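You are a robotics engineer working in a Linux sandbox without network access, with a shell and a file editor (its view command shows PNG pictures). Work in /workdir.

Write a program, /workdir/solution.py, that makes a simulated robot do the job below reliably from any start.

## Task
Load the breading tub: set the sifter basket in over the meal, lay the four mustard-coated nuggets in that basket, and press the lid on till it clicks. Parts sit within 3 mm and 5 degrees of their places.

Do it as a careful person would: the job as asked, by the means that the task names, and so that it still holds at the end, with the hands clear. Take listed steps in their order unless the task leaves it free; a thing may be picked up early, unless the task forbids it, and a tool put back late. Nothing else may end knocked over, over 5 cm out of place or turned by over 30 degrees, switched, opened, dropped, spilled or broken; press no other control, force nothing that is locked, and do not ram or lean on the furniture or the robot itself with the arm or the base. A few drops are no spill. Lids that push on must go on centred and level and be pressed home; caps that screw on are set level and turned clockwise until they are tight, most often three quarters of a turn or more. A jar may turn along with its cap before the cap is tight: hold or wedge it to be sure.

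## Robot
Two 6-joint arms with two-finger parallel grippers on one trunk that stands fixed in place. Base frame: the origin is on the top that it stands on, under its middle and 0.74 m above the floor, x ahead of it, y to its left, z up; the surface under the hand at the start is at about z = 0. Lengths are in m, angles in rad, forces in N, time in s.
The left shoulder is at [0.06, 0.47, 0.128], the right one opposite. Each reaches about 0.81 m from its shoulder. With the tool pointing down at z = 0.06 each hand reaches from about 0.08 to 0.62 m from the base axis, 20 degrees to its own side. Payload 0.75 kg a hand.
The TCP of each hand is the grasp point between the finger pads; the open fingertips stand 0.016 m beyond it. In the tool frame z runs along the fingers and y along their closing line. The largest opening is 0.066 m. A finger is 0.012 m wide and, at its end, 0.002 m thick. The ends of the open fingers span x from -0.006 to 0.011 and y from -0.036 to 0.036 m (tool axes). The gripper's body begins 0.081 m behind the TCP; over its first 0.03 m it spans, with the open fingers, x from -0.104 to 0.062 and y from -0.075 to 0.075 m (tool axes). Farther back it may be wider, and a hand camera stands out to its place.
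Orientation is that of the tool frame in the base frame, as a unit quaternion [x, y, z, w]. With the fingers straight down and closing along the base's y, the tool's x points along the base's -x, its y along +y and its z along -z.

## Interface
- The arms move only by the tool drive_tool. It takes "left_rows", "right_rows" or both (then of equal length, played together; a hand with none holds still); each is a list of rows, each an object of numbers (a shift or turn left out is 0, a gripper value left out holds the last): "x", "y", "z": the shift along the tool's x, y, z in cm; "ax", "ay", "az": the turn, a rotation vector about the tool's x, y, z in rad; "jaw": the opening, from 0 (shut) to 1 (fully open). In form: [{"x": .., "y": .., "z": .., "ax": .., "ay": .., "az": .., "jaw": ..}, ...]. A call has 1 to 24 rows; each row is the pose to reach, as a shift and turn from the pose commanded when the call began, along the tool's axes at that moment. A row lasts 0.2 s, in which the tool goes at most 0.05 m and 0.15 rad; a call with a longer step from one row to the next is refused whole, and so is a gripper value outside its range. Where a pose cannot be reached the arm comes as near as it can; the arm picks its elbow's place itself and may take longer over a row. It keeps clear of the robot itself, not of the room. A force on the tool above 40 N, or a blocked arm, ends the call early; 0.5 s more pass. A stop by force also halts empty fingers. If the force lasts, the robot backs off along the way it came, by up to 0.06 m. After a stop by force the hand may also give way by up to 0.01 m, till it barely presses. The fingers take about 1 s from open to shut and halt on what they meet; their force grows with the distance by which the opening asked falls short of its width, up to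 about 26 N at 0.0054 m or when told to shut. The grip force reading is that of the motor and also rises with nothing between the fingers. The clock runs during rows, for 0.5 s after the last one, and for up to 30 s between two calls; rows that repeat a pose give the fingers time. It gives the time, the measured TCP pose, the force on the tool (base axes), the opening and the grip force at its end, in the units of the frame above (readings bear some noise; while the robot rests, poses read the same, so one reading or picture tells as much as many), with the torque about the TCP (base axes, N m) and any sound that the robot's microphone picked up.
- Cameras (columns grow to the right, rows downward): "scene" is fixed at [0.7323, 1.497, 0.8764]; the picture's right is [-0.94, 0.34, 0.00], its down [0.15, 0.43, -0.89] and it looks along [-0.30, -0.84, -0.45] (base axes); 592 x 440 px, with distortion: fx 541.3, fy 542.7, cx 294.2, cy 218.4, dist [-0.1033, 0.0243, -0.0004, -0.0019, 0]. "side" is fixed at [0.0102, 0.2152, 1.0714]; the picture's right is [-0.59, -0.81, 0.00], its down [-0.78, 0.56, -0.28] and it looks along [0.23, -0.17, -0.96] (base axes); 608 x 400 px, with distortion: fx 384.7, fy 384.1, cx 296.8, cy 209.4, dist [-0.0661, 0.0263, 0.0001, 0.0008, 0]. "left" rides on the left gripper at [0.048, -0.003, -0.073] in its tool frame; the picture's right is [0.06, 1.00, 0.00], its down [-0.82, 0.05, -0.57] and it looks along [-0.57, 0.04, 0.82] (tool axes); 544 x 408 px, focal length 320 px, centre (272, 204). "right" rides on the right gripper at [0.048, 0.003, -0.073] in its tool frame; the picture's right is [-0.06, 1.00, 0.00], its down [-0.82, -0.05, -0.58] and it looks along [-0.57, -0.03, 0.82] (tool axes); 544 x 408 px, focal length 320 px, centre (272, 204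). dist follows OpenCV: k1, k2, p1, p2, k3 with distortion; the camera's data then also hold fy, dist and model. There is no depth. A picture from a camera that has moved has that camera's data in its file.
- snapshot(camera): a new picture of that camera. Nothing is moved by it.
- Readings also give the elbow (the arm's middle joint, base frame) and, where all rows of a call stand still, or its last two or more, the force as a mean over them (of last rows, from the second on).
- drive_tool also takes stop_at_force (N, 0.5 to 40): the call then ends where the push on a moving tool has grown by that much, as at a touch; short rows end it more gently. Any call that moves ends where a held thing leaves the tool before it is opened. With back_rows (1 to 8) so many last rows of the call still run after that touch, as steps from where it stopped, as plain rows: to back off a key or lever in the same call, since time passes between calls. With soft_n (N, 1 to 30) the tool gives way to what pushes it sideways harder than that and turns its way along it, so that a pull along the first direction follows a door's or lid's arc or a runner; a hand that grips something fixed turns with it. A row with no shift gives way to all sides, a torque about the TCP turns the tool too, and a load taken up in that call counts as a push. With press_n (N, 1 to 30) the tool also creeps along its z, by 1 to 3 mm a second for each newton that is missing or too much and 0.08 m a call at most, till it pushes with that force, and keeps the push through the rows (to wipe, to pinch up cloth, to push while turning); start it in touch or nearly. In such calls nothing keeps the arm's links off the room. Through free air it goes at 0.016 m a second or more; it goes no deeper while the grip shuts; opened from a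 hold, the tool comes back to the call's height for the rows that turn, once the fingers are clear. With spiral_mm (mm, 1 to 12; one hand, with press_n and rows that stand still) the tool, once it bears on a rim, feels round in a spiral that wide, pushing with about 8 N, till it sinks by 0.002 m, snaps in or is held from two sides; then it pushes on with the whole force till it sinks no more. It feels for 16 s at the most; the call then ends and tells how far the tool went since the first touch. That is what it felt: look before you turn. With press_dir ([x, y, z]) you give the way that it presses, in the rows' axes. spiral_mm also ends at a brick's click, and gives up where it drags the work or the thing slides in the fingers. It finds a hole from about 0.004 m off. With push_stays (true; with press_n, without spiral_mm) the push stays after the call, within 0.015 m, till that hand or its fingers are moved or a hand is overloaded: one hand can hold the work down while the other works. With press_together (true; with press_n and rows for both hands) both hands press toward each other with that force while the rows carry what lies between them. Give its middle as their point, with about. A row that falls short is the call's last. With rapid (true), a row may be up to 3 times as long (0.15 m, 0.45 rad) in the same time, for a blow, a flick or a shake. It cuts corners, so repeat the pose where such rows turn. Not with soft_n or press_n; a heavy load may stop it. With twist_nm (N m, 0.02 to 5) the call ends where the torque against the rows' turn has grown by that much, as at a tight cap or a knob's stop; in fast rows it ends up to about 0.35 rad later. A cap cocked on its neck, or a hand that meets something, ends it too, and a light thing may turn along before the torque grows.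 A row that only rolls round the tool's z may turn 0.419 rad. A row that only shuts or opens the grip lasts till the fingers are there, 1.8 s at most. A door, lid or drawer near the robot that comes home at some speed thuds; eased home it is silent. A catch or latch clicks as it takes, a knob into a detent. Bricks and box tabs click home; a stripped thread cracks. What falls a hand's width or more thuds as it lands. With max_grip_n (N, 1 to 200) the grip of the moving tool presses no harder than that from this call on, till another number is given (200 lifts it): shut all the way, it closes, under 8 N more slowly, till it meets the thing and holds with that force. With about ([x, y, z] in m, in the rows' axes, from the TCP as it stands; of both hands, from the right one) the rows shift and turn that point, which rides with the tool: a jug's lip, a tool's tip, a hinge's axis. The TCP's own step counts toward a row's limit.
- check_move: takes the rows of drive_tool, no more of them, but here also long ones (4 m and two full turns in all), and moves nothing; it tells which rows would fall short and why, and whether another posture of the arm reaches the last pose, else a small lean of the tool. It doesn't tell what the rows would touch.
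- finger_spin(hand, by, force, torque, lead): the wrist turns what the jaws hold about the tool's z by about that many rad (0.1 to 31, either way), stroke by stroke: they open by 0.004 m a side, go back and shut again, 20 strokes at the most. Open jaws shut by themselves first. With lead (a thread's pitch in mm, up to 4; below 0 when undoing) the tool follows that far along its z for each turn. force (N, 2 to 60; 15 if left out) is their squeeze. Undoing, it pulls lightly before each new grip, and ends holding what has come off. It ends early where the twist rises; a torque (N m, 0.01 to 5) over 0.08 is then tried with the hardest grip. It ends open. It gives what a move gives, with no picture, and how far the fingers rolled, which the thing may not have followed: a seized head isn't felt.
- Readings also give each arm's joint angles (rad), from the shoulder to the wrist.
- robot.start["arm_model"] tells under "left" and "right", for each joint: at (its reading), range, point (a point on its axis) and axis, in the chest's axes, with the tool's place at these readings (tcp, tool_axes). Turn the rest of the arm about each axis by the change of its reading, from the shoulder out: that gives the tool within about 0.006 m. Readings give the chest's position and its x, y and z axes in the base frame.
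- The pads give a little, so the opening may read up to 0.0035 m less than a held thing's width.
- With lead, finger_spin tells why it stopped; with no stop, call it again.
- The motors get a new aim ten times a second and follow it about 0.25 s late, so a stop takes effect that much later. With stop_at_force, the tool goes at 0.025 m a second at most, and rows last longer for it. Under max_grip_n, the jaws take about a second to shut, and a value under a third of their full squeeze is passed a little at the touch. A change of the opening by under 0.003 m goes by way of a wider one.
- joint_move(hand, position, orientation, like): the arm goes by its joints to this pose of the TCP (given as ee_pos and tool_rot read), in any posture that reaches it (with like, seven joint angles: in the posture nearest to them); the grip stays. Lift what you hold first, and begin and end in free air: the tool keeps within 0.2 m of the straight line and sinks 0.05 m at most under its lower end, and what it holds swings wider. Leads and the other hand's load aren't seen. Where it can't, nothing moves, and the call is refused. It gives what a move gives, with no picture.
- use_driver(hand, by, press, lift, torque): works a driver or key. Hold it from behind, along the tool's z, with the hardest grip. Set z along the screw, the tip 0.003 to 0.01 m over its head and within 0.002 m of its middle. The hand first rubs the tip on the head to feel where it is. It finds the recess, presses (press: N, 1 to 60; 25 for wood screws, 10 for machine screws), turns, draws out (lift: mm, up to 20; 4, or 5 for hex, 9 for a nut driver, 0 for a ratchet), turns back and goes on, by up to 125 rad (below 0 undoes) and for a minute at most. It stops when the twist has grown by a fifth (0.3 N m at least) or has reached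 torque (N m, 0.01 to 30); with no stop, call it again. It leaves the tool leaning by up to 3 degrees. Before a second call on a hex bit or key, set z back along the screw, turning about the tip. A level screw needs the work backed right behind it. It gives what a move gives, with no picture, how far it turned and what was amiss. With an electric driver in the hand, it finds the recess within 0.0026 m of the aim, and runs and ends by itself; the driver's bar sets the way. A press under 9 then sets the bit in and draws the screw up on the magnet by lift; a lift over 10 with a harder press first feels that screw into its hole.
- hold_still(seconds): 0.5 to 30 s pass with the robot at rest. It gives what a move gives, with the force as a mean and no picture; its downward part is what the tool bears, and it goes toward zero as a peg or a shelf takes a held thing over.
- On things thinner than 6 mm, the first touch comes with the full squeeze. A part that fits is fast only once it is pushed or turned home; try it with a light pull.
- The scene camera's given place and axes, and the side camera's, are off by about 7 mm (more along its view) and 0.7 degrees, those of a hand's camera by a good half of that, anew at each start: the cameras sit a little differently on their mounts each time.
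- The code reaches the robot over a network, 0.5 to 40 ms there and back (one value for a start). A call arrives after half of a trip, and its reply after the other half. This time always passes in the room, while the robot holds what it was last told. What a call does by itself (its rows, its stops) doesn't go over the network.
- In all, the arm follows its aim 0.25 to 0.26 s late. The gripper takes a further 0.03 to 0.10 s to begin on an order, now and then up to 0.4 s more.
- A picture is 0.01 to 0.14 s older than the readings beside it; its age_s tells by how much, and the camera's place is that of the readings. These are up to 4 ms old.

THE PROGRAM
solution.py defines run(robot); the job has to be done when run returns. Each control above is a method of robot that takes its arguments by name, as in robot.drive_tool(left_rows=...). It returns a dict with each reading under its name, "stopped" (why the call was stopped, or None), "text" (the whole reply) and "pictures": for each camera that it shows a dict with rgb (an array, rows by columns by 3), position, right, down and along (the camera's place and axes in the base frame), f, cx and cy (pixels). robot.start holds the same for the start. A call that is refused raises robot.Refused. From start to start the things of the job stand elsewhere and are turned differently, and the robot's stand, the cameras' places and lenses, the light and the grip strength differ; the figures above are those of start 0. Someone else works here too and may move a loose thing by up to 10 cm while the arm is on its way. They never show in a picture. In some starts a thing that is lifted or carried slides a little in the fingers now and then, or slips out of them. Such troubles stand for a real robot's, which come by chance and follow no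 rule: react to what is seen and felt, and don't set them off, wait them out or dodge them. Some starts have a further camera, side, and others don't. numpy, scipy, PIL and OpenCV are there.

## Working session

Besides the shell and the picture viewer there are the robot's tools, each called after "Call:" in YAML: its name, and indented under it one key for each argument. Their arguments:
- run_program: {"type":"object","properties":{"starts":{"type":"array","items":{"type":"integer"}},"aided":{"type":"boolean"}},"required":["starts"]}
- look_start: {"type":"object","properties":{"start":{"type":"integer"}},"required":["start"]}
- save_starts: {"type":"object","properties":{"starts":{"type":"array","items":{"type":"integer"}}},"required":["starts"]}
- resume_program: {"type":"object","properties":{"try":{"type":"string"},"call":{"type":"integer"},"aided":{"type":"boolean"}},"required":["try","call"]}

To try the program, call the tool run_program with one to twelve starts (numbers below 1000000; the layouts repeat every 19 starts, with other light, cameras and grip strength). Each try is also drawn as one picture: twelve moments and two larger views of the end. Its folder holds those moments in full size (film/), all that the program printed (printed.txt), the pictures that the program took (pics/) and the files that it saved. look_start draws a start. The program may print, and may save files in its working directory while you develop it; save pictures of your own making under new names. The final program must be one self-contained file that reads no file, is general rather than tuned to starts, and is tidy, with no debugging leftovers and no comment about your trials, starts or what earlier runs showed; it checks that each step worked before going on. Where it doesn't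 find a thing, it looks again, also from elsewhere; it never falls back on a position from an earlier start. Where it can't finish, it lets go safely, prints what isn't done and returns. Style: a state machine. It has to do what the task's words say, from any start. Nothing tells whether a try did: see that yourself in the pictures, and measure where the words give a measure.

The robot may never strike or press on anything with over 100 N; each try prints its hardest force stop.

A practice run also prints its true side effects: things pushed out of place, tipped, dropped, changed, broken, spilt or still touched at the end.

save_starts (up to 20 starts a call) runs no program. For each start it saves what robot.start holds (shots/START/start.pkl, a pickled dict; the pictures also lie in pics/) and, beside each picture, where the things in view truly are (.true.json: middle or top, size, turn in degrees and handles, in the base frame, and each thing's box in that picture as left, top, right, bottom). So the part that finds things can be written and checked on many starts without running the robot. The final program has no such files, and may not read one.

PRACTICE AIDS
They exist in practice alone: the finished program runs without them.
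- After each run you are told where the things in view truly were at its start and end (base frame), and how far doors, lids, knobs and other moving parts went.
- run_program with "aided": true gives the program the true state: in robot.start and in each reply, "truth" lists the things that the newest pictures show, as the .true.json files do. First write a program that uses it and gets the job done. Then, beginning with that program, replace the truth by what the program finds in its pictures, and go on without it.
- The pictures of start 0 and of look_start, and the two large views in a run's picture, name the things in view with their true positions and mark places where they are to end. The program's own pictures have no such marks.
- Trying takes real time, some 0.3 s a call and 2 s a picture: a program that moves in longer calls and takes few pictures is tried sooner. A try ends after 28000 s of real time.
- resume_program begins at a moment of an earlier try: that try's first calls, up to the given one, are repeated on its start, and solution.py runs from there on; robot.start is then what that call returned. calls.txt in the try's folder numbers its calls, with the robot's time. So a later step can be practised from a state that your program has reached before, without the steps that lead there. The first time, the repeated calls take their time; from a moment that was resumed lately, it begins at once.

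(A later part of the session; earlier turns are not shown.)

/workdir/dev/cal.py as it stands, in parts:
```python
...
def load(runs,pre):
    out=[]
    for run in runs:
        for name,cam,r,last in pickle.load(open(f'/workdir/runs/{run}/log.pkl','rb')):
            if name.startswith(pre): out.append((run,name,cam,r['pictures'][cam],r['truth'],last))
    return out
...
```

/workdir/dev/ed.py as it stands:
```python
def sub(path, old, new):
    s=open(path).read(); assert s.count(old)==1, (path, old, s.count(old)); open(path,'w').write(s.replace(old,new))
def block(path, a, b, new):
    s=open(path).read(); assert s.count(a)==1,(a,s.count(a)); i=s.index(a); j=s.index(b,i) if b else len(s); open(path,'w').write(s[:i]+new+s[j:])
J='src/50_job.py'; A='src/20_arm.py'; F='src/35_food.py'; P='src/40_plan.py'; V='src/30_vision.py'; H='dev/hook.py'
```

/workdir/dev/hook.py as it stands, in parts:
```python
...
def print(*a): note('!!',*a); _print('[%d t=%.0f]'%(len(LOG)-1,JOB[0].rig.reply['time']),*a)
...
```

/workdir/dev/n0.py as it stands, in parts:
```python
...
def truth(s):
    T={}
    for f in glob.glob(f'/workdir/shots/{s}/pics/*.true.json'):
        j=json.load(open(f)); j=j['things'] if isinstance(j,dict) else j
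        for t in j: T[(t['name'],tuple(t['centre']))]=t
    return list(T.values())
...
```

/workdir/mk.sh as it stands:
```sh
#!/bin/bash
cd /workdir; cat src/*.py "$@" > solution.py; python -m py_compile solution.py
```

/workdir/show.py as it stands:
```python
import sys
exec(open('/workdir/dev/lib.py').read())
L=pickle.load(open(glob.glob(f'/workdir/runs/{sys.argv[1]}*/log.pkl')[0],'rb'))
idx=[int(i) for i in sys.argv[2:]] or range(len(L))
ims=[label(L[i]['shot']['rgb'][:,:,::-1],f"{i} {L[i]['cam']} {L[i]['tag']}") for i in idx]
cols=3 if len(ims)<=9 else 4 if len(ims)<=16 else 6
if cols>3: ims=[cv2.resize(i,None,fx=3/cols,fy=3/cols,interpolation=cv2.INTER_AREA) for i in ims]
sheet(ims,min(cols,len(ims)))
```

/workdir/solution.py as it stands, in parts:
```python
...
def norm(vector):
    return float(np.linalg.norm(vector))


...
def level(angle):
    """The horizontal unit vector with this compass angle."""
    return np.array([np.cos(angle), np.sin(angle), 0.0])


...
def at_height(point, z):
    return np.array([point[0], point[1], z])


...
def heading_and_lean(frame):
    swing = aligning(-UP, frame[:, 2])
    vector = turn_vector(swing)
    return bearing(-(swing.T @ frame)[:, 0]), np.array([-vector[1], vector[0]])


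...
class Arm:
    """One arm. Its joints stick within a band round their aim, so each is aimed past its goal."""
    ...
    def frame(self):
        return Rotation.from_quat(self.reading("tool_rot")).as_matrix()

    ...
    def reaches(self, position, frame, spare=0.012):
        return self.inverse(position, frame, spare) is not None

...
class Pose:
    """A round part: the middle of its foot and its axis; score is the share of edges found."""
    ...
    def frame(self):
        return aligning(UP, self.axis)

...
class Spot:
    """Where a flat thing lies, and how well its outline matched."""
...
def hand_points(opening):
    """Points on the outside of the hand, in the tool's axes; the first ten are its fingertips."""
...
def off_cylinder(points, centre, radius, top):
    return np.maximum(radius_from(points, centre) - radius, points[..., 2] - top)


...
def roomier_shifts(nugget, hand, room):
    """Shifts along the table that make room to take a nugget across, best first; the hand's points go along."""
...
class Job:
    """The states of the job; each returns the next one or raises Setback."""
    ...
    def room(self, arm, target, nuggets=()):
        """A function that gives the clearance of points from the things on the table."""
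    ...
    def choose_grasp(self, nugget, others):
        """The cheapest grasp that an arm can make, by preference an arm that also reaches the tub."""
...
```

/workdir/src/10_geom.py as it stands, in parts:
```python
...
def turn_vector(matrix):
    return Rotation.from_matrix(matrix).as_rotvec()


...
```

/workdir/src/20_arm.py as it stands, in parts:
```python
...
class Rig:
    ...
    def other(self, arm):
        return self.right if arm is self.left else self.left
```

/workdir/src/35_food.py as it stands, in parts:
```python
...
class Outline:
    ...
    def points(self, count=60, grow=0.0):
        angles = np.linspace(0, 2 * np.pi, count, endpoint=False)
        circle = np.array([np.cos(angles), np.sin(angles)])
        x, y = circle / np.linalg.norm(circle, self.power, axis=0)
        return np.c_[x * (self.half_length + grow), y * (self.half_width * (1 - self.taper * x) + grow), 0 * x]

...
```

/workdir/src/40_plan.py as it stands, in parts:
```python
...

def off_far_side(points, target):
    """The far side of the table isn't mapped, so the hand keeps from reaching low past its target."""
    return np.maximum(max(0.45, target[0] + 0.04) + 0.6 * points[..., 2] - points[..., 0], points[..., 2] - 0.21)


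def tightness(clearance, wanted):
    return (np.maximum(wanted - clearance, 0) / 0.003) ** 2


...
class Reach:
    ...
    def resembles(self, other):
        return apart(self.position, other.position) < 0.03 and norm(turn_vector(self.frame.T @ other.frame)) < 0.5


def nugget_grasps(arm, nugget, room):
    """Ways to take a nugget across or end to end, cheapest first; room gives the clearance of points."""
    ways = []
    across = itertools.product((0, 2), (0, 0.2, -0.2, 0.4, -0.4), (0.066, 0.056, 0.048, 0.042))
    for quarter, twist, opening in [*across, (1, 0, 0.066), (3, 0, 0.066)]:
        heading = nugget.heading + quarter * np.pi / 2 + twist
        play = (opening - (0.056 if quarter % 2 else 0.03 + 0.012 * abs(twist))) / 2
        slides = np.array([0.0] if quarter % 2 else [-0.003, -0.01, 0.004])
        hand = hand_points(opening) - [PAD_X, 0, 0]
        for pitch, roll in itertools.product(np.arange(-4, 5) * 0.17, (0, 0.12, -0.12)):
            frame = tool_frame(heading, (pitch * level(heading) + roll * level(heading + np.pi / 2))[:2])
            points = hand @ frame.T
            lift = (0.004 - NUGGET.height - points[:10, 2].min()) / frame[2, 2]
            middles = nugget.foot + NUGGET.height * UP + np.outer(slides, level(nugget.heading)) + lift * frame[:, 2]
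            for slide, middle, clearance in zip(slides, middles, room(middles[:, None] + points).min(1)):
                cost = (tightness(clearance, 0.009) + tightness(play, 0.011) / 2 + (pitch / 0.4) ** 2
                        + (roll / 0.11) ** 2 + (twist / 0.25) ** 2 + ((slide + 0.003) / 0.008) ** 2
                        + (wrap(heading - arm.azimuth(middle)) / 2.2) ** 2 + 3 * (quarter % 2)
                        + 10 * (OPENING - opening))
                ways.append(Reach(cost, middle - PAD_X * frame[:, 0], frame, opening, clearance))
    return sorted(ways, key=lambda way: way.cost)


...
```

```bash
cd /workdir && cat > dev/g1.py <<'E'
import sys; __name__='x'
exec(open('/workdir/dev/n0.py').read())
import solution as S, pickle, time
class Fake:
    def __init__(s,n): s.start=pickle.load(open(f'/workdir/shots/{n}/start.pkl','rb'))
def allows(arm,poses):
    p,f=poses[-1]; P=p+S.hand_points(0.066)[20:]@f.T
    CALLS[0]+=1
    return min(S.off_cylinder(P,arm.shoulder,0.115,0.085).min(),S.off_cylinder(P,arm.shoulder,0.078,0.115).min())>0
S.Arm.allows=allows; CALLS=[0]
for s in map(int,sys.argv[1:]):
    T=truth(s); g=lambda n:[t for t in T if n in t['name']]
    job=S.Job(Fake(s)); job.tub=S.Pose(S.at_height([t for t in T if t['name']=='breading tub'][0]['centre'],0)); d=g('dish')[0]
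    job.dish=S.Spot(S.at_height(d['centre'],0),np.radians(d['yaw']),1)
    N=[S.Spot(S.at_height(n['centre'],0.005 if n['centre'][2]>.013 else 0),np.radians(n['yaw']+90),1) for n in g('nugget')]
    for n in N:
        others=[m for m in N if m is not n]; job.missed=[]; line=''
        for k in range(4):
            CALLS[0]=0; t=time.time()
            try: arm,way=job.choose_grasp(n,others)
            except S.Setback: line+=' NONE'; break
            ee=abs(way.frame[:,1]@S.level(n.heading))>.7; h,l=S.heading_and_lean(way.frame)
            line+=' | %s %s %s o%.0f cl%.1f c%.1f lean%.0f n%d'%(np.round(n.foot[:2],3),arm.name[0],'END' if ee else 'x',way.opening*1e3,way.clearance*1e3,way.cost,np.degrees(S.norm(l)),CALLS[0])
            if not ee: break
            job.missed.append(way)
            hand=way.position+S.hand_points(.066)@way.frame.T
            for sh in S.roomier_shifts(n,hand,job.room(arm,n.foot,others)):
                goal=way.position+sh
                if abs(goal[1])<.57 and arm.reaches(goal,way.frame) and arm.allows([(goal,way.frame)]): break
            n=S.Spot(n.foot+sh,n.heading,1); line+=' slide %s'%np.round(sh[:2]*1e3)
        if 'END' in line or 'NONE' in line or way.cost>3: print(s,line,flush=True)
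E
(python dev/g1.py 0 1 2 3 4 5 6 7 8 9 > tmp/g1a.txt 2>&1 &  python dev/g1.py 10 11 12 13 14 15 16 17 18 > tmp/g1b.txt 2>&1; wait); cat tmp/g1a.txt tmp/g1b.txt
```

```text
0  | [ 0.4 -0.3] r x o56 cl5.5 c6.9 lean21 n0
0  | [ 0.3 -0.4] r x o48 cl7.9 c3.7 lean12 n0
1  | [ 0.5 -0.3] r x o56 cl7.0 c5.0 lean10 n0
1  | [ 0.4 -0.1] r END o66 cl10.4 c5.4 lean10 n0 slide [11. 10.] | [ 0.4 -0.1] r END o66 cl10.1 c6.5 lean10 n0 slide [-14.  -5.] | [ 0.4 -0.1] r END o66 cl11.1 c11.4 lean10 n0 slide [14.  5.] | [ 0.4 -0.1] r x o42 cl3.0 c8.1 lean12 n0
2  | [ 0.2 -0.3] r END o66 cl8.9 c5.4 lean10 n1 slide [-35.   0.] | [ 0.2 -0.3] r x o56 cl12.2 c0.2 lean0 n1
3  | [ 0.3 -0.3] r x o48 cl6.3 c5.2 lean21 n0
3  | [ 0.5 -0.3] r END o66 cl3.1 c11.8 lean12 n0 slide [10. 27.] | [ 0.5 -0.3] r x o56 cl5.5 c4.3 lean12 n0
5  | [ 0.3 -0.2] r END o66 cl2.1 c11.9 lean12 n0 slide [-81.   0.] | [ 0.2 -0.2] r x o66 cl8.1 c1.1 lean19 n0
6  | [ 0.2 -0.4] r END o66 cl11.2 c5.3 lean10 n1 slide [-33.  57.] | [ 0.1 -0.3] r x o66 cl9.8 c0.9 lean19 n2
7  | [ 0.2 -0.3] r END o66 cl8.5 c5.4 lean10 n0 slide [-43.   0.] | [ 0.2 -0.3] r x o66 cl9.4 c0.1 lean0 n1
7  | [ 0.5 -0.2] r END o66 cl12.5 c5.4 lean10 n0 slide [  0. 100.] | [ 0.5 -0.1] r x o48 cl8.8 c0.8 lean10 n0
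8  | [ 0.4 -0.3] r END o66 cl6.4 c6.1 lean10 n0 slide [  -0. -100.] | [ 0.4 -0.4] r x o66 cl10.5 c0.4 lean0 n0
9  | [ 0.4 -0.4] r END o66 cl8.5 c5.5 lean0 n0 slide [10. 27.] | [ 0.4 -0.4] r x o56 cl12.4 c0.1 lean0 n0
9  | [ 0.3 -0.2] r END o66 cl8.8 c6.1 lean19 n0 slide [-30.  17.] | [ 0.2 -0.2] r x o66 cl9.7 c0.8 lean19 n0
10  | [ 0.3 -0.4] r END o66 cl7.1 c6.9 lean12 n0 slide [24. 14.] | [ 0.3 -0.3] r x o56 cl8.2 c0.7 lean10 n0
10  | [ 0.5 -0.3] r x o48 cl5.9 c3.9 lean12 n0
12  | [ 0.2 -0.4] r x o48 cl5.6 c7.1 lean7 n1
13  | [ 0.3 -0.1] r END o66 cl11.3 c5.4 lean10 n0 slide [-62. -22.] | [ 0.2 -0.1] r x o66 cl8.8 c0.9 lean19 n0
13  | [ 0.2 -0.3] r END o66 cl8.9 c6.1 lean19 n1 slide [-24.  14.] | [ 0.2 -0.3] r x o56 cl8.0 c0.2 lean0 n1
13  | [ 0.3 -0.4] r x o48 cl5.9 c5.4 lean21 n0
14  | [ 0.3 -0.3] r x o48 cl5.9 c5.2 lean21 n0
15  | [ 0.4 -0.4] r x o48 cl5.1 c4.5 lean12 n0
15  | [ 0.2 -0.4] r END o66 cl3.9 c8.7 lean19 n1 slide [ 17. -98.] | [ 0.2 -0.5] r x o66 cl15.9 c1.5 lean19 n2
16  | [ 0.4 -0.4] r x o42 cl6.4 c5.1 lean21 n0
17  | [ 0.5 -0.5] r END o66 cl8.9 c5.4 lean10 n0 slide [ -6. -34.] | [ 0.5 -0.5] r x o56 cl9.4 c0.6 lean10 n0
18  | [ 0.2 -0.3] r END o66 cl8.0 c5.4 lean0 n1 slide [-34.  -6.] | [ 0.1 -0.3] r x o66 cl8.9 c0.0 lean0 n1
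18  | [ 0.2 -0.1] r x o66 cl8.0 c4.7 lean7 n0
18  | [ 0.4 -0.2] r x o42 cl5.9 c3.0 lean10 n0
18  | [ 0.4 -0.3] r x o48 cl5.6 c4.2 lean0 n0
```

```bash
cd /workdir && python - <<'E'
exec(open('dev/ed.py').read())
block(P,"def off_far_side(","def tightness(",'''def off_far_side(points, target):
    """The far side of the table isn't mapped, so the hand keeps from reaching low there, but at its target."""
    limit = np.maximum(0.45, target[0] + 0.04 - np.maximum(np.abs(points[..., 1] - target[1]) - 0.075, 0))
    return np.maximum(limit + 0.6 * points[..., 2] - points[..., 0], points[..., 2] - 0.21)


''')
sub(P,"+ 3 * (quarter % 2)","+ 4.5 * (quarter % 2)")
sub(P,"norm(turn_vector(self.frame.T @ other.frame)) < 0.5","abs(self.frame[:, 1] @ other.frame[:, 1]) > 0.93")
E
./mk.sh; sed -i 's/np.round(n.foot\[:2\],3)/np.round(n.foot[:2]*1e3)/' dev/g1.py
(python dev/g1.py 0 1 2 3 4 5 6 7 8 9 > tmp/g1a.txt 2>&1 &  python dev/g1.py 10 11 12 13 14 15 16 17 18 > tmp/g1b.txt 2>&1; wait); cat tmp/g1a.txt tmp/g1b.txt
```

```text
0  | [ 430. -318.] r x o56 cl5.5 c6.9 lean21 n0
0  | [ 323. -421.] r x o48 cl7.9 c3.7 lean12 n0
1  | [ 491. -277.] r x o56 cl7.0 c5.0 lean10 n0
1  | [ 401. -121.] r END o66 cl10.4 c6.9 lean10 n0 slide [11. 10.] | [ 412. -111.] r x o42 cl3.0 c8.1 lean12 n0
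2  | [ 229. -341.] r END o66 cl8.9 c6.9 lean10 n1 slide [-35.   0.] | [ 194. -341.] r x o56 cl12.2 c0.2 lean0 n1
3  | [ 290. -283.] r x o48 cl6.3 c5.2 lean21 n0
3  | [ 475. -284.] r END o66 cl3.1 c13.3 lean12 n0 slide [ 6. 17.] | [ 481. -267.] r x o56 cl2.7 c9.3 lean12 n0
5  | [ 326. -225.] r END o66 cl2.1 c13.4 lean12 n0 slide [-81.   0.] | [ 245. -225.] r x o66 cl8.1 c1.1 lean19 n0
6  | [ 178. -388.] r END o66 cl11.2 c6.8 lean10 n1 slide [-33.  57.] | [ 145. -331.] r x o66 cl9.8 c0.9 lean19 n2
7  | [ 235. -319.] r END o66 cl8.5 c6.9 lean10 n0 slide [-43.   0.] | [ 192. -319.] r x o66 cl9.4 c0.1 lean0 n1
7  | [ 490. -232.] r END o66 cl12.5 c6.9 lean10 n0 slide [11. 10.] | [ 501. -222.] r x o42 cl8.0 c2.0 lean0 n0
8  | [ 442. -329.] r END o66 cl6.4 c7.6 lean10 n0 slide [ 9. 16.] | [ 451. -313.] r x o42 cl7.4 c2.4 lean0 n0
9  | [ 365. -380.] r END o66 cl8.5 c7.0 lean0 n0 slide [10. 27.] | [ 375. -353.] r x o56 cl12.4 c0.1 lean0 n0
9  | [ 260. -178.] r END o66 cl8.8 c7.6 lean19 n0 slide [-30.  17.] | [ 230. -161.] r x o66 cl9.7 c0.8 lean19 n0
10  | [ 281. -354.] r END o66 cl7.1 c8.4 lean12 n0 slide [24. 14.] | [ 305. -340.] r x o56 cl8.2 c0.7 lean10 n0
10  | [ 499. -348.] r x o48 cl5.9 c3.9 lean12 n0
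12  | [ 175. -354.] r x o48 cl5.6 c7.1 lean7 n1
13  | [ 283. -108.] r END o66 cl11.3 c6.9 lean10 n0 slide [-62. -22.] | [ 221. -130.] r x o66 cl8.8 c0.9 lean19 n0
13  | [ 221. -324.] r x o56 cl6.3 c6.2 lean21 n1
13  | [ 325. -386.] r x o48 cl5.9 c5.4 lean21 n0
14  | [ 295. -286.] r x o48 cl5.9 c5.2 lean21 n0
15  | [ 447. -385.] r x o48 cl5.1 c4.5 lean12 n0
15  | [ 179. -447.] r END o66 cl3.9 c10.2 lean19 n1 slide [ 17. -98.] | [ 196. -545.] r x o66 cl15.9 c1.5 lean19 n2
16  | [ 380. -442.] r x o42 cl6.4 c5.1 lean21 n0
17  | [ 469. -473.] r END o66 cl8.9 c6.9 lean10 n0 slide [ -0. -35.] | [ 469. -508.] r x o56 cl10.4 c0.6 lean10 n0
18  | [ 177. -283.] r END o66 cl8.0 c6.9 lean0 n1 slide [-34.  -6.] | [ 143. -289.] r x o66 cl8.9 c0.0 lean0 n1
18  | [ 181. -150.] r x o66 cl8.0 c4.7 lean7 n0
18  | [ 367. -233.] r x o42 cl5.9 c3.0 lean10 n0
18  | [ 443. -295.] r x o48 cl5.6 c4.2 lean0 n0
```

```bash
cd /workdir && ./mk.sh dev/hook.py
```

```text
(no output)
```

Call:
run_program:
  starts: [72,40,43,45,47,50]
  aided: true

```text
start 72: the program ran to its end; ended at 450 s after 338 calls; force stops 0; side effects: none; picture: runs/016_start72/film.png
truly, at the start (base frame, m): breading tub middle [0.332, -0.094, 0.046], turned 83.0 degrees; sifter basket middle [0.213, 0.147, 0.032], turned -75.0 degrees; mustard-coated catfish nugget middle [0.153, -0.056, 0.011], turned 115.0 degrees; mustard-coated catfish nugget middle [0.3, -0.293, 0.016], turned -111.0 degrees; mustard-coated catfish nugget middle [0.447, -0.385, 0.011], turned 172.0 degrees; mustard-coated catfish nugget middle [0.179, -0.447, 0.011], turned -175.0 degrees; breading tub lid middle [0.325, 0.422, 0.028], turned -127.0 degrees; square glass dish middle [0.305, -0.355, 0.014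], turned -90.0 degrees; green drying board middle [0.299, 0.283, 0.004], turned -86.0 degrees; breading tub leaflet middle [0.566, -0.086, 0.133], turned -92.0 degrees
truly, at the end (base frame, m): breading tub middle [0.334, -0.093, 0.046], turned 84.0 degrees; sifter basket middle [0.333, -0.092, 0.062], turned -91.0 degrees; mustard-coated catfish nugget middle [0.289, -0.102, 0.053], turned 134.0 degrees; mustard-coated catfish nugget middle [0.323, -0.051, 0.053], turned -43.0 degrees; mustard-coated catfish nugget middle [0.377, -0.083, 0.053], turned 134.0 degrees; mustard-coated catfish nugget middle [0.343, -0.137, 0.053], turned -41.0 degrees; breading tub lid middle [0.334, -0.093, 0.104], turned 163.0 degrees; square glass dish middle [0.309, -0.358, 0.014], turned -87.0 degrees; green drying board middle [0.299, 0.283, 0.004], turned -86.0 degrees; breading tub leaflet middle [0.566, -0.086, 0.133], turned -92.0 degrees
pictures 83 cpu 64

start 40: the program ran to its end; ended at 679 s after 449 calls; force stops 0; side effects: none; picture: runs/016_start40/film.png
truly, at the start (base frame, m): breading tub middle [0.314, -0.112, 0.046], turned 70.0 degrees; sifter basket middle [0.291, 0.158, 0.032], turned 10.0 degrees; mustard-coated catfish nugget middle [0.228, -0.341, 0.011], turned -5.0 degrees; mustard-coated catfish nugget middle [0.447, -0.525, 0.011], turned -154.0 degrees; mustard-coated catfish nugget middle [0.332, -0.302, 0.016], turned -61.0 degrees; mustard-coated catfish nugget middle [0.333, -0.4, 0.016], turned 176.0 degrees; breading tub lid middle [0.311, 0.404, 0.027], turned 104.0 degrees; square glass dish middle [0.355, -0.355, 0.014], turned -90.0 degrees; green drying board middle [0.373, 0.244, 0.004], turned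 -87.0 degrees; breading tub leaflet middle [0.617, 0.039, 0.133], turned -88.0 degrees
truly, at the end (base frame, m): breading tub middle [0.315, -0.118, 0.046], turned 69.0 degrees; sifter basket middle [0.315, -0.118, 0.062], turned -27.0 degrees; mustard-coated catfish nugget middle [0.327, -0.158, 0.053], turned 50.0 degrees; mustard-coated catfish nugget middle [0.36, -0.106, 0.053], turned -115.0 degrees; mustard-coated catfish nugget middle [0.275, -0.13, 0.053], turned -41.0 degrees; mustard-coated catfish nugget middle [0.3, -0.074, 0.053], turned 64.0 degrees; breading tub lid middle [0.315, -0.118, 0.104], turned 31.0 degrees; square glass dish middle [0.355, -0.355, 0.014], turned -90.0 degrees; green drying board middle [0.373, 0.244, 0.004], turned -87.0 degrees
[40 t=197] LAY_NUGGET: the basket isn't where it was
[48 t=247] TAKE_NUGGET: the nugget isn't where it was
[87 t=480] SET_LID: the held lid isn't to be seen
[89 t=501] SET_LID: the watching hand doesn't see the tub
[91 t=517] SET_LID: the watching hand doesn't see the tub
[93 t=534] SET_LID: the watching hand doesn't see the tub
[95 t=549] SET_LID: the watching hand doesn't see the tub
[97 t=566] SET_LID: the watching hand doesn't see the tub
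[99 t=582] SET_LID: the watching hand doesn't see the tub
[101 t=598] SET_LID: the watching hand doesn't see the tub
[103 t=614] SET_LID: the watching hand doesn't see the tub
[105 t=630] SET_LID: the watching hand doesn't see the tub
pictures 114 cpu 157

start 43: the program ran to its end; ended at 592 s after 402 calls; force stops 0; side effects: none; picture: runs/016_start43/film.png
truly, at the start (base frame, m): breading tub middle [0.355, -0.095, 0.046], turned -90.0 degrees; sifter basket middle [0.308, 0.122, 0.032], turned 91.0 degrees; mustard-coated catfish nugget middle [0.326, -0.225, 0.011], turned 73.0 degrees; mustard-coated catfish nugget middle [0.502, -0.506, 0.011], turned -167.0 degrees; mustard-coated catfish nugget middle [0.291, -0.319, 0.016], turned 41.0 degrees; mustard-coated catfish nugget middle [0.311, -0.501, 0.011], turned -160.0 degrees; breading tub lid middle [0.281, 0.382, 0.027], turned 54.0 degrees; square glass dish middle [0.355, -0.355, 0.014], turned -90.0 degrees; green drying board middle [0.351, 0.247, 0.004], turned -87.0 degrees; breading tub leaflet middle [0.599, -0.118, 0.133], turned -90.0 degrees
truly, at the end (base frame, m): breading tub middle [0.359, -0.094, 0.046], turned -88.0 degrees; sifter basket middle [0.358, -0.095, 0.062], turned 65.0 degrees; mustard-coated catfish nugget middle [0.351, -0.051, 0.053], turned 147.0 degrees; mustard-coated catfish nugget middle [0.366, -0.142, 0.053], turned -148.0 degrees; mustard-coated catfish nugget middle [0.312, -0.103, 0.053], turned 136.0 degrees; breading tub lid middle [0.359, -0.094, 0.104], turned -4.0 degrees; square glass dish middle [0.355, -0.355, 0.014], turned -90.0 degrees; green drying board middle [0.351, 0.247, 0.004], turned -87.0 degrees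; breading tub leaflet middle [0.599, -0.118, 0.133], turned -90.0 degrees
[57 t=321] LAY_NUGGET: the basket isn't where it was
[61 t=356] LAY_NUGGET: the basket isn't where it was
[65 t=387] LAY_NUGGET: the basket isn't where it was
[69 t=419] LAY_NUGGET: the basket isn't where it was
pictures 97 cpu 95

start 45: the program ran to its end; ended at 850 s after 574 calls; force stops 1, the hardest at 50 N; side effects: none; picture: runs/016_start45/film.png
truly, at the start (base frame, m): breading tub middle [0.351, 0.019, 0.046], turned -80.0 degrees; sifter basket middle [0.336, 0.231, 0.032], turned 177.0 degrees; mustard-coated catfish nugget middle [0.348, -0.208, 0.016], turned 32.0 degrees; mustard-coated catfish nugget middle [0.15, -0.121, 0.011], turned 46.0 degrees; mustard-coated catfish nugget middle [0.236, -0.319, 0.011], turned -175.0 degrees; mustard-coated catfish nugget middle [0.49, -0.232, 0.011], turned -180.0 degrees; breading tub lid middle [0.315, 0.483, 0.028], turned -111.0 degrees; square glass dish middle [0.355, -0.255, 0.014], turned -90.0 degrees; breading tub leaflet middle [0.601, 0.097, 0.133], turned -97.0 degrees; green drying board middle [0.342, 0.359, 0.004], turned -92.0 degrees
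truly, at the end (base frame, m): breading tub middle [0.351, 0.018, 0.046], turned -80.0 degrees; sifter basket middle [0.352, 0.02, 0.062], turned 162.0 degrees; mustard-coated catfish nugget middle [0.311, 0.008, 0.053], turned -35.0 degrees; mustard-coated catfish nugget middle [0.394, 0.028, 0.053], turned 61.0 degrees; mustard-coated catfish nugget middle [0.138, -0.022, 0.011], turned 172.0 degrees; mustard-coated catfish nugget middle [0.365, -0.023, 0.053], turned 154.0 degrees; breading tub lid middle [0.315, 0.483, 0.028], turned -111.0 degrees; green drying board middle [0.342, 0.359, 0.004], turned -92.0 degrees; square glass dish middle [0.356, -0.254, 0.014], turned -90.0 degrees; breading tub leaflet middle [0.601, 0.097, 0.133], turned -97.0 degrees
[32 t=139] TAKE_BASKET: the fingers met the basket's knob
[68 t=363] TAKE_NUGGET: the nugget isn't where it was
[73 t=408] TAKE_NUGGET: the right hand was stopped (stopped in row 4 (right hand): the force on the tool passed its limit at 50 N (the readings are from after the stop); the commanded pose is now the measured one)
[81 t=483] LAY_NUGGET: the basket isn't where it was
[84 t=508] LAY_NUGGET: the basket isn't where it was
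[87 t=533] LAY_NUGGET: the basket isn't where it was
[90 t=558] LAY_NUGGET: the basket isn't where it was
[93 t=582] LAY_NUGGET: the basket isn't where it was
[96 t=607] LAY_NUGGET: the basket isn't where it was
[99 t=633] LAY_NUGGET: the basket isn't where it was
[102 t=658] LAY_NUGGET: the basket isn't where it was
[105 t=684] LAY_NUGGET: the basket isn't where it was
[108 t=709] LAY_NUGGET: the basket isn't where it was
[111 t=735] LAY_NUGGET: the basket isn't where it was
[123 t=830] Not done: lay 1 more nugget(s) in it; press the lid on
pictures 124 cpu 129

start 47: the program ran to its end; ended at 420 s after 310 calls; force stops 0; side effects: none; picture: runs/016_start47/film.png
truly, at the start (base frame, m): breading tub middle [0.299, -0.031, 0.046], turned -177.0 degrees; sifter basket middle [0.258, 0.168, 0.032], turned -95.0 degrees; mustard-coated catfish nugget middle [0.495, -0.28, 0.011], turned 36.0 degrees; mustard-coated catfish nugget middle [0.365, -0.38, 0.016], turned 94.0 degrees; mustard-coated catfish nugget middle [0.26, -0.178, 0.011], turned -61.0 degrees; mustard-coated catfish nugget middle [0.202, -0.309, 0.011], turned 165.0 degrees; breading tub lid middle [0.318, 0.442, 0.028], turned -48.0 degrees; green drying board middle [0.355, 0.29, 0.004], turned -90.0 degrees; square glass dish middle [0.355, -0.305, 0.014], turned -90.0 degrees; breading tub leaflet middle [0.602, 0.017, 0.133], turned -90.0 degrees
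truly, at the end (base frame, m): breading tub middle [0.299, -0.031, 0.046], turned -177.0 degrees; sifter basket middle [0.299, -0.032, 0.062], turned -101.0 degrees; mustard-coated catfish nugget middle [0.289, 0.015, 0.053], turned -18.0 degrees; mustard-coated catfish nugget middle [0.305, -0.078, 0.053], turned 153.0 degrees; mustard-coated catfish nugget middle [0.344, -0.024, 0.053], turned -120.0 degrees; mustard-coated catfish nugget middle [0.256, -0.037, 0.053], turned 135.0 degrees; breading tub lid middle [0.299, -0.031, 0.104], turned -106.0 degrees; square glass dish middle [0.356, -0.305, 0.014], turned -90.0 degrees; green drying board middle [0.355, 0.29, 0.004], turned -90.0 degrees
[28 t=108] TAKE_NUGGET: the nugget isn't where it was
pictures 78 cpu 61

start 50: the program ran to its end; ended at 376 s after 270 calls; force stops 0; side effects: none; picture: runs/016_start50/film.png
truly, at the start (base frame, m): breading tub middle [0.232, -0.132, 0.046], turned -177.0 degrees; sifter basket middle [0.271, 0.155, 0.032], turned 85.0 degrees; mustard-coated catfish nugget middle [0.451, -0.376, 0.011], turned -93.0 degrees; mustard-coated catfish nugget middle [0.312, -0.531, 0.011], turned -138.0 degrees; mustard-coated catfish nugget middle [0.376, -0.19, 0.011], turned -7.0 degrees; mustard-coated catfish nugget middle [0.175, -0.354, 0.011], turned -35.0 degrees; breading tub lid middle [0.333, 0.425, 0.027], turned -138.0 degrees; square glass dish middle [0.305, -0.355, 0.014], turned -90.0 degrees; breading tub leaflet middle [0.561, -0.103, 0.133], turned -85.0 degrees; green drying board middle [0.3, 0.246, 0.004], turned -88.0 degrees
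truly, at the end (base frame, m): breading tub middle [0.233, -0.132, 0.046], turned -177.0 degrees; sifter basket middle [0.232, -0.133, 0.062], turned 46.0 degrees; mustard-coated catfish nugget middle [0.276, -0.116, 0.053], turned -28.0 degrees; mustard-coated catfish nugget middle [0.218, -0.089, 0.053], turned -11.0 degrees; mustard-coated catfish nugget middle [0.247, -0.176, 0.053], turned -120.0 degrees; mustard-coated catfish nugget middle [0.191, -0.143, 0.053], turned -75.0 degrees; breading tub lid middle [0.233, -0.132, 0.104], turned 134.0 degrees; square glass dish middle [0.305, -0.355, 0.014], turned -90.0 degrees; green drying board middle [0.3, 0.246, 0.004], turned -88.0 degrees; breading tub leaflet middle [0.561, -0.103, 0.133], turned -85.0 degrees
pictures 67 cpu 62
```

```bash
cd /workdir; sed -n '1,60p' runs/016_start45/trace.txt | cut -c1-200; echo ...; grep -n -A48 '\[66\]' runs/016_start45/trace.txt | head -75 | cut -c1-200
```

```text
GET_READY t=0 cpu 2
ASSESS t=9 cpu 2
   [2] tub [368.8   5.7   0.1] 0.00 []
   [3] tub [355.4  15.5   0.9] 0.00 []
TAKE_BASKET t=22 cpu 5
   [4] locate basket [341.8 227.    8.5] tilt 1.2 s0.97 n620
   [5] take_round basket [340.3 228.9   7.7] tilt 1.6 s0.89 n399
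   [6] take_round basket [338.5 228.6   7.2] tilt 1.8 s0.80 n353
   [6] lower left short 0.0 miss [-2.1  0.9 -0.1] [-1.2  0.8  1.1]
   [6] grip left 21.5 20.6
SET_BASKET t=38 cpu 6
   [7] tub [359.7  12.3  -0. ] 0.00 []
   [8] basket seen [ 10.1  -2.9 124.5] tilt 1.0 s0.85 true [ 11.  -5. 125.] 1
   [9] basket seen [ -1.2   1.2 104.9] tilt 0.6 s0.86 true [ -1.  -1. 106.] 1
   [10] basket seen [-1.4  0.5 71.3] tilt 0.1 s0.87 true [-1. -2. 73.] 0
   [11] basket seen [-0.4 -1.1 53.8] tilt 0.3 s0.89 true [ 0. -3. 56.] 0
   [12] basket seen [-0.6 -0.5 45.8] tilt 0.3 s0.87 true [-1. -3. 48.] 0
   [13] basket seen [-1.6  1.4 37.3] tilt 0.5 s0.87 true [-1. -1. 40.] 0
   [14] basket seen [-0.5 -0.6 40.8] tilt 0.1 s0.86 true [ 0. -3. 44.] 0
   [15] basket seen [ 0.4 -1.5 42.1] tilt 0.6 s0.87 true [ 0. -3. 44.] 1
   [16] basket seen [-0.8 -0.3 35.9] tilt 0.5 s0.84 true [-1. -3. 39.] 0
ASSESS t=71 cpu 11
   [17] tub [354.7  17.    1.4] 0.89 ['basket'] [-1.  -3.  -1.9] tilt 1.6 true [-1. -3. 38.] 0 laid []
TAKE_BASKET t=76 cpu 12
   [18] tub [359.8  14.8  -2.4] 0.00 ['basket'] [-1.  -3.  -1.9] tilt 0.7 true [-1. -3. 38.] 0 laid []
   [19] take_round basket [353.7  12.6  37.6] tilt 1.7 s0.84 n379
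   [20] take_round basket [352.2  12.4  36.6] tilt 1.7 s0.78 n321
   [20] lower left short 0.0 miss [-0.8 -0.3 -1. ] [-1.5  0.9  2.1]
   [20] grip left 20.9 20.7
SET_BASKET t=99 cpu 12
   [21] basket seen [-2.3 -2.9 37.1] tilt 0.5 s0.87 true [-2. -2. 38.] 0
   [22] basket seen [ 3.3 -0.8 45.9] tilt 4.2 s0.90 true [ 3.  2. 39.] 4
   [23] basket seen [-0.   0.8 51.5] tilt 0.4 s0.88 true [ 0.  2. 52.] 0
   [24] basket seen [-1.1  0.9 47. ] tilt 0.4 s0.86 true [ 0.  2. 46.] 0
   [25] basket seen [-1.5  1.1 45.3] tilt 0.6 s0.88 true [-1.  2. 45.] 1
   [26] basket seen [ 0.7 -0.6 47.6] tilt 0.7 s0.86 true [ 1.  0. 48.] 0
   [27] basket seen [-1.2 -0.5 40. ] tilt 0.2 s0.89 true [-1.  0. 40.] 0
   [28] basket seen [-0.7 -0.5 40.1] tilt 0.5 s0.90 true [ 1.  0. 39.] 1
ASSESS t=114 cpu 14
   [29] tub [354.6  16.9   0.8] 0.90 ['basket'] [-0.6 -2.  -1.9] tilt 1.5 true [ 0. -1. 38.] 0 laid []
TAKE_BASKET t=120 cpu 15
   [30] tub [359.7  14.5  -2.1] 0.00 ['basket'] [-0.6 -2.  -1.9] tilt 0.6 true [ 0. -1. 38.] 0 laid []
   [31] take_round basket [354.3  13.   37.2] tilt 1.8 s0.83 n381
   [32] take_round basket [352.2  13.3  36.8] tilt 1.8 s0.78 n345
   [32] lower left short 15.5 miss [ 1.9 -3.  15.5] [-3.4  4.1 -0.2]
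!! TAKE_BASKET: the fingers met the basket's knob
RECOVER t=139 cpu 16
ASSESS t=148 cpu 16
   [33] tub [354.6  16.1   1.4] 0.92 ['basket'] [-0.6 -2.  -1.8] tilt 1.6 true [ 0. -1. 38.] 0 laid []
TAKE_BASKET t=153 cpu 17
   [34] tub [360.3  13.9  -2.6] 0.00 ['basket'] [-0.6 -2.  -1.8] tilt 0.7 true [ 0. -1. 38.] 0 laid []
   [35] take_round basket [354.6  12.9  37.3] tilt 1.7 s0.83 n370
   [36] take_round basket [352.6  13.5  36.2] tilt 1.8 s0.78 n352
   [36] lower left short 0.0 miss [-0.8 -0.6  0.8] [-0.5  0.4  2.6]
   [36] grip left 21.2 21.1
SET_BASKET t=176 cpu 18
   [37] basket seen [-1.1 -1.5 37.5] tilt 0.3 s0.87 true [ 0. -1. 38.] 0
   [38] basket seen [ 2.8  0.4 47.7] tilt 0.2 s0.87 true [ 3.  1. 48.] 0
   [39] basket seen [-0.8 -1.6 47.9] tilt 0.5 s0.88 true [-1. -1. 47.] 1
   [40] basket seen [-1.5 -0.2 46.4] tilt 0.1 s0.87 true [-1.  0. 46.] 0
...
125:   [66] nuggets_outside ['[ 159.5 -120.5] 130 s1.67']
126:   [66] refit [ 353. -268.] -3 s0.10
127:   [66] grasp right [ 160.9 -122.2   21.6] head 130 lean [-6.3  7.5] open 66 clear 26.9 cost 0.4
128-   [67] close_in ['[ 155.5 -123.5] 130 s1.01']
129-   [68] close_in []
130-!! TAKE_NUGGET: the nugget isn't where it was
131-RECOVER t=363 cpu 48
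132-ASSESS t=371 cpu 48
133-   [69] tub [354.9  14.4   1.1] 0.89 ['basket'] [ 1.2  1.7 -1.9] tilt 1.6 true [ 1.  2. 38.] 0 laid ['43@-164 s1.16', '46@-74 s1.01']
134-TAKE_NUGGET t=382 cpu 49
135-   [70] nuggets_outside []
136-   [70] dish [ 362. -268.] -3 s0.59
137-   [71] nuggets_outside ['[ 239.  -326.5] -90 s1.73']
138-   [71] refit [ 365.  -269.5] -3 s0.56
139-   [71] grasp right [ 241.7 -326.5   20.5] head -0 lean [-0.  0.] open 66 clear 7.8 cost 6.9
140-   [72] close_in ['[ 240.  -322.5] -90 s1.15']
141-   [73] close_in ['[ 239.  -319.5] -87 s1.13']
142-   [73] heard None stopped stopped in row 4 (right hand): the force on the tool passed its limit at 50 N (the readings are from after the stop); the commanded pose is now the measured one
143-!! TAKE_NUGGET: the right hand was stopped (stopped in row 4 (right hand): the force on the tool passed its limit at 50 N (the readings are from after the stop); the commanded pose is now the meas
144-RECOVER t=408 cpu 53
145-ASSESS t=416 cpu 53
146-   [74] tub [354.8  14.5   1.4] 0.86 ['basket'] [ 1.1  1.7 -1.8] tilt 1.6 true [ 1.  2. 38.] 0 laid ['43@-164 s1.15', '46@-74 s1.01']
147-TAKE_NUGGET t=422 cpu 54
148-   [75] nuggets_outside []
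149-   [75] dish [ 362.  -266.5] -3 s0.58
150-   [76] nuggets_outside ['[  98.5 -139.5] 130 s1.52']
151-   [76] refit [ 356.  -269.5] -3 s0.10
152-   [76] grasp left [  99.6 -140.8   22.1] head -50 lean [ 12.5 -14.9] open 66 clear 13.3 cost 0.8
153-   [77] close_in ['[  89.5 -148.5] 135 s1.07']
154-   [78] close_in ['[  88.5 -148.5] 135 s0.99']
155-   [78] lower left short 0.0 miss [ 0.2 -0.7 -1. ] [-0.4  6.5  1.1]
156-   [78] grip left 33.7 12.2
157-LAY_NUGGET t=467 cpu 60
158-   [79] look_past_nugget ['[ 3. -1.] 0 s0.67']
159-   [79] place [44.3 11.8 30.9] head -15 lean [11.3 -7.7] open 45 clear 5.6 cost 1.9
160-   [80] look_past_nugget ['[1. 0.] 0 s0.66']
161-   [80] lay_nugget basket none
162-   [81] tub [356.9  15.6  -1.7] 0.61 ['basket'] [ 1.4  2.8 -1.9] tilt 1.4 true [ 1.  2. 38.] 0 laid ['44@-168 s1.17', '46@-77 s1.05']
163-!! LAY_NUGGET: the basket isn't where it was
164-RECOVER t=483 cpu 64
165-LAY_NUGGET t=487 cpu 64
166-   [82] look_past_nugget ['[ 2. -1.] 0 s0.70']
167-   [82] place [46.5  9.1 30.9] head -15 lean [11.3 -7.7] open 45 clear 5.4 cost 2.0
168-   [83] look_past_nugget ['[ 2. -1.] 0 s0.68']
169-   [83] lay_nugget basket none
170-   [84] tub [357.3  14.8  -1.6] 0.60 ['basket'] [ 1.4  2.8 -1.8] tilt 1.4 true [ 1.  2. 38.] 0 laid ['44@-168 s1.16', '46@-79 s1.07']
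171-!! LAY_NUGGET: the basket isn't where it was
172-RECOVER t=508 cpu 69
173-LAY_NUGGET t=512 cpu 69
174-   [85] look_past_nugget ['[ 1. -1.] 0 s0.71']
175-   [85] place [46.6  8.7 30.9] head -15 lean [11.3 -7.7] open 45 clear 5.4 cost 2.0
```

```bash
cd /workdir && python show.py 016_start45 72 73 80 83 18 7; sed -n '60,124p' runs/016_start45/trace.txt | cut -c1-200; grep -n "" runs/016_start45/calls.txt | awk -F'[ :]+' '1' | sed -n '290,325p' | cut -c1-170
```

```text
   [40] basket seen [-1.5 -0.2 46.4] tilt 0.1 s0.87 true [-1.  0. 46.] 0
   [41] basket seen [ 0.2 -0.2 39.8] tilt 0.3 s0.89 true [ 1.  0. 39.] 0
   [42] basket seen [ 0.2  0.4 38.1] tilt 0.1 s0.87 true [ 1.  1. 38.] 0
ASSESS t=189 cpu 19
   [43] tub [354.2  16.2   2.6] 0.92 ['basket'] [ 0.4 -0.  -1.9] tilt 1.5 true [ 1.  1. 38.] 0 laid []
TAKE_NUGGET t=194 cpu 20
   [44] nuggets_outside ['[ 241.  -330.5] -90 s1.56', '[ 361. -227.] 120 s1.23', '[ 172.  -135.5] 135 s1.18', '[ 499.  -261.5] -90 s1.17']
   [44] dish [ 368. -274.] -3 s0.35
   [45] nuggets_outside ['[ 497.5 -252.5] -90 s1.41', '[ 359.5 -218. ] 120 s1.19', '[ 179.5 -123.5] -45 s0.62']
   [45] dish [ 363.5 -266.5] -3 s0.49
   [46] nuggets_outside ['[ 492.5 -237.5] -95 s1.84']
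   [46] refit [ 354.5 -253. ] -5 s0.50
   [46] grasp right [ 493.3 -237.6   21.6] head -5 lean [ 9.7 -0.8] open 66 clear 13.5 cost 6.9
   [47] close_in ['[ 492.5 -233.5] -95 s1.04']
   [48] close_in ['[ 491.5 -231.5] -95 s1.02']
   [48] lower right short 0.0 miss [-0.3  1.2  0.8] [1.1 0.5 2.7]
   [48] grip right 59.7 3.7
   [48] slide [  9.3 -16.    0. ]
TAKE_NUGGET t=229 cpu 26
   [49] nuggets_outside ['[ 505. -269.] -90 s1.34', '[ 172.  -123.5] 135 s1.31', '[ 356.5 -218. ] 120 s1.19']
   [49] dish [ 360.5 -266.5] -3 s0.65
   [50] nuggets_outside ['[ 503. -253.] -95 s1.76']
   [50] refit [ 356.  -254.5] -5 s0.32
   [50] grasp right [ 503.5 -247.3   20.5] head 85 lean [-0.  0.] open 42 clear 8.0 cost 2.0
   [51] close_in ['[ 501. -252.] -95 s1.09']
   [52] close_in ['[ 501. -250.] -95 s1.07']
   [52] lower right short 0.0 miss [1.3 1.7 0.5] [1.2 1.  1.7]
   [52] grip right 33.6 12.5
LAY_NUGGET t=257 cpu 31
   [53] look_past_nugget ['[-2. -1.] -3 s0.89']
   [53] place [ 14.4 -38.1  27.5] head 60 lean [-0.  0.] open 45 clear 5.1 cost 1.7
   [54] look_past_nugget ['[-1. -1.] 0 s0.94']
   [54] lay_nugget basket [356.4  19.2  33.1] tilt 1.6 s0.80 n255
   [54] place [ 14.4 -38.1  27.5] head 60 lean [-0.  0.] open 45 clear 5.3 cost 1.5
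   [55] look_past_nugget ['[-1. -2.] -3 s0.94']
   [55] follow [355.2  20.2  33. ] tilt 1.7 s0.75 n219
   [55] place [ 14.4 -38.1  27.5] head 60 lean [-0.  0.] open 45 clear 5.3 cost 1.5
   [55] lower right short 0.0 miss [ 0.2 -0.9 -0.8] [4.8 5.6 7.3]
ASSESS t=276 cpu 35
   [56] tub [355.   14.    0.9] 0.84 ['basket'] [ 1.1  1.7 -1.9] tilt 1.7 true [ 1.  2. 38.] 0 laid ['46@-74 s0.99']
TAKE_NUGGET t=284 cpu 35
   [57] nuggets_outside ['[ 356.5 -216.5] 120 s1.20', '[ 172. -122.] 135 s1.13']
   [57] dish [ 362.  -266.5] -3 s0.64
   [58] nuggets_outside ['[ 352.5 -211.5] 110 s1.08']
   [58] refit [ 360.5 -260.5] -3 s0.65
   [58] grasp right [ 352.6 -211.8   25.5] head 110 lean [-0.  0.] open 66 clear 16.3 cost 0.3
   [59] close_in ['[ 350.5 -210.5] 110 s0.85']
   [60] close_in ['[ 348.5 -209.5] 107 s0.88']
   [60] lower right short 0.0 miss [-0.5 -1.2  0.7] [0.6 0.7 3.1]
   [60] grip right 34.9 12.0
LAY_NUGGET t=314 cpu 40
   [61] look_past_nugget ['[2. 0.] 3 s0.87']
   [61] place [-43.  -13.3  28.2] head 45 lean [-0.  0.] open 46 clear 5.1 cost 1.7
   [62] look_past_nugget ['[1. 0.] 0 s0.81']
   [62] lay_nugget basket [356.   16.9  35. ] tilt 1.6 s0.80 n238
   [62] place [-43.  -13.3  28.2] head 45 lean [-0.  0.] open 46 clear 5.1 cost 1.7
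   [63] look_past_nugget ['[-1.  1.] 3 s0.98']
   [63] follow [355.3  17.7  34.7] tilt 1.8 s0.68 n216
   [63] place [-43.  -13.3  28.2] head 45 lean [-0.  0.] open 46 clear 5.1 cost 1.7
   [63] lower right short 0.0 miss [-0.6  0.7 -0.5] [ 0.  -0.6  2.5]
ASSESS t=334 cpu 42
   [64] tub [354.6  14.6   1.1] 0.88 ['basket'] [ 1.1  1.6 -1.9] tilt 1.7 true [ 1.  2. 38.] 0 laid ['43@-165 s1.15', '46@-74 s1.01']
TAKE_NUGGET t=342 cpu 43
   [65] nuggets_outside ['[ 173.5 -123.5] 135 s1.21']
   [65] dish [ 362.  -266.5] -3 s0.61
290:290 391.6 s drive_tool
291:291 391.6 s snapshot
292:292 395.5 s drive_tool
293:293 396.6 s drive_tool
294:294 396.6 s snapshot
295:295 398.9 s drive_tool
296:296 398.9 s snapshot
297:297 400.3 s drive_tool
298:298 401.4 s drive_tool
299:299 402.6 s drive_tool
300:300 403.7 s drive_tool
301:301 405.0 s drive_tool
302:302 406.4 s drive_tool
303:303 407.6 s drive_tool
304:304 409.1 s hold_still
305:305 409.9 s joint_move
306:306 411.0 s drive_tool
307:307 412.5 s drive_tool
308:308 414.2 s drive_tool
309:309 415.0 s joint_move
310:310 416.1 s drive_tool
311:311 418.2 s drive_tool
312:312 420.8 s drive_tool
313:313 422.1 s drive_tool
314:314 422.1 s snapshot
315:315 425.5 s drive_tool
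316:316 426.8 s drive_tool
317:317 429.0 s drive_tool
318:318 429.0 s snapshot
319:319 433.3 s drive_tool
320:320 434.1 s drive_tool
321:321 434.1 s snapshot
322:322 437.5 s check_move
323:323 440.0 s drive_tool
324:324 441.4 s drive_tool
325:325 444.0 s drive_tool
```

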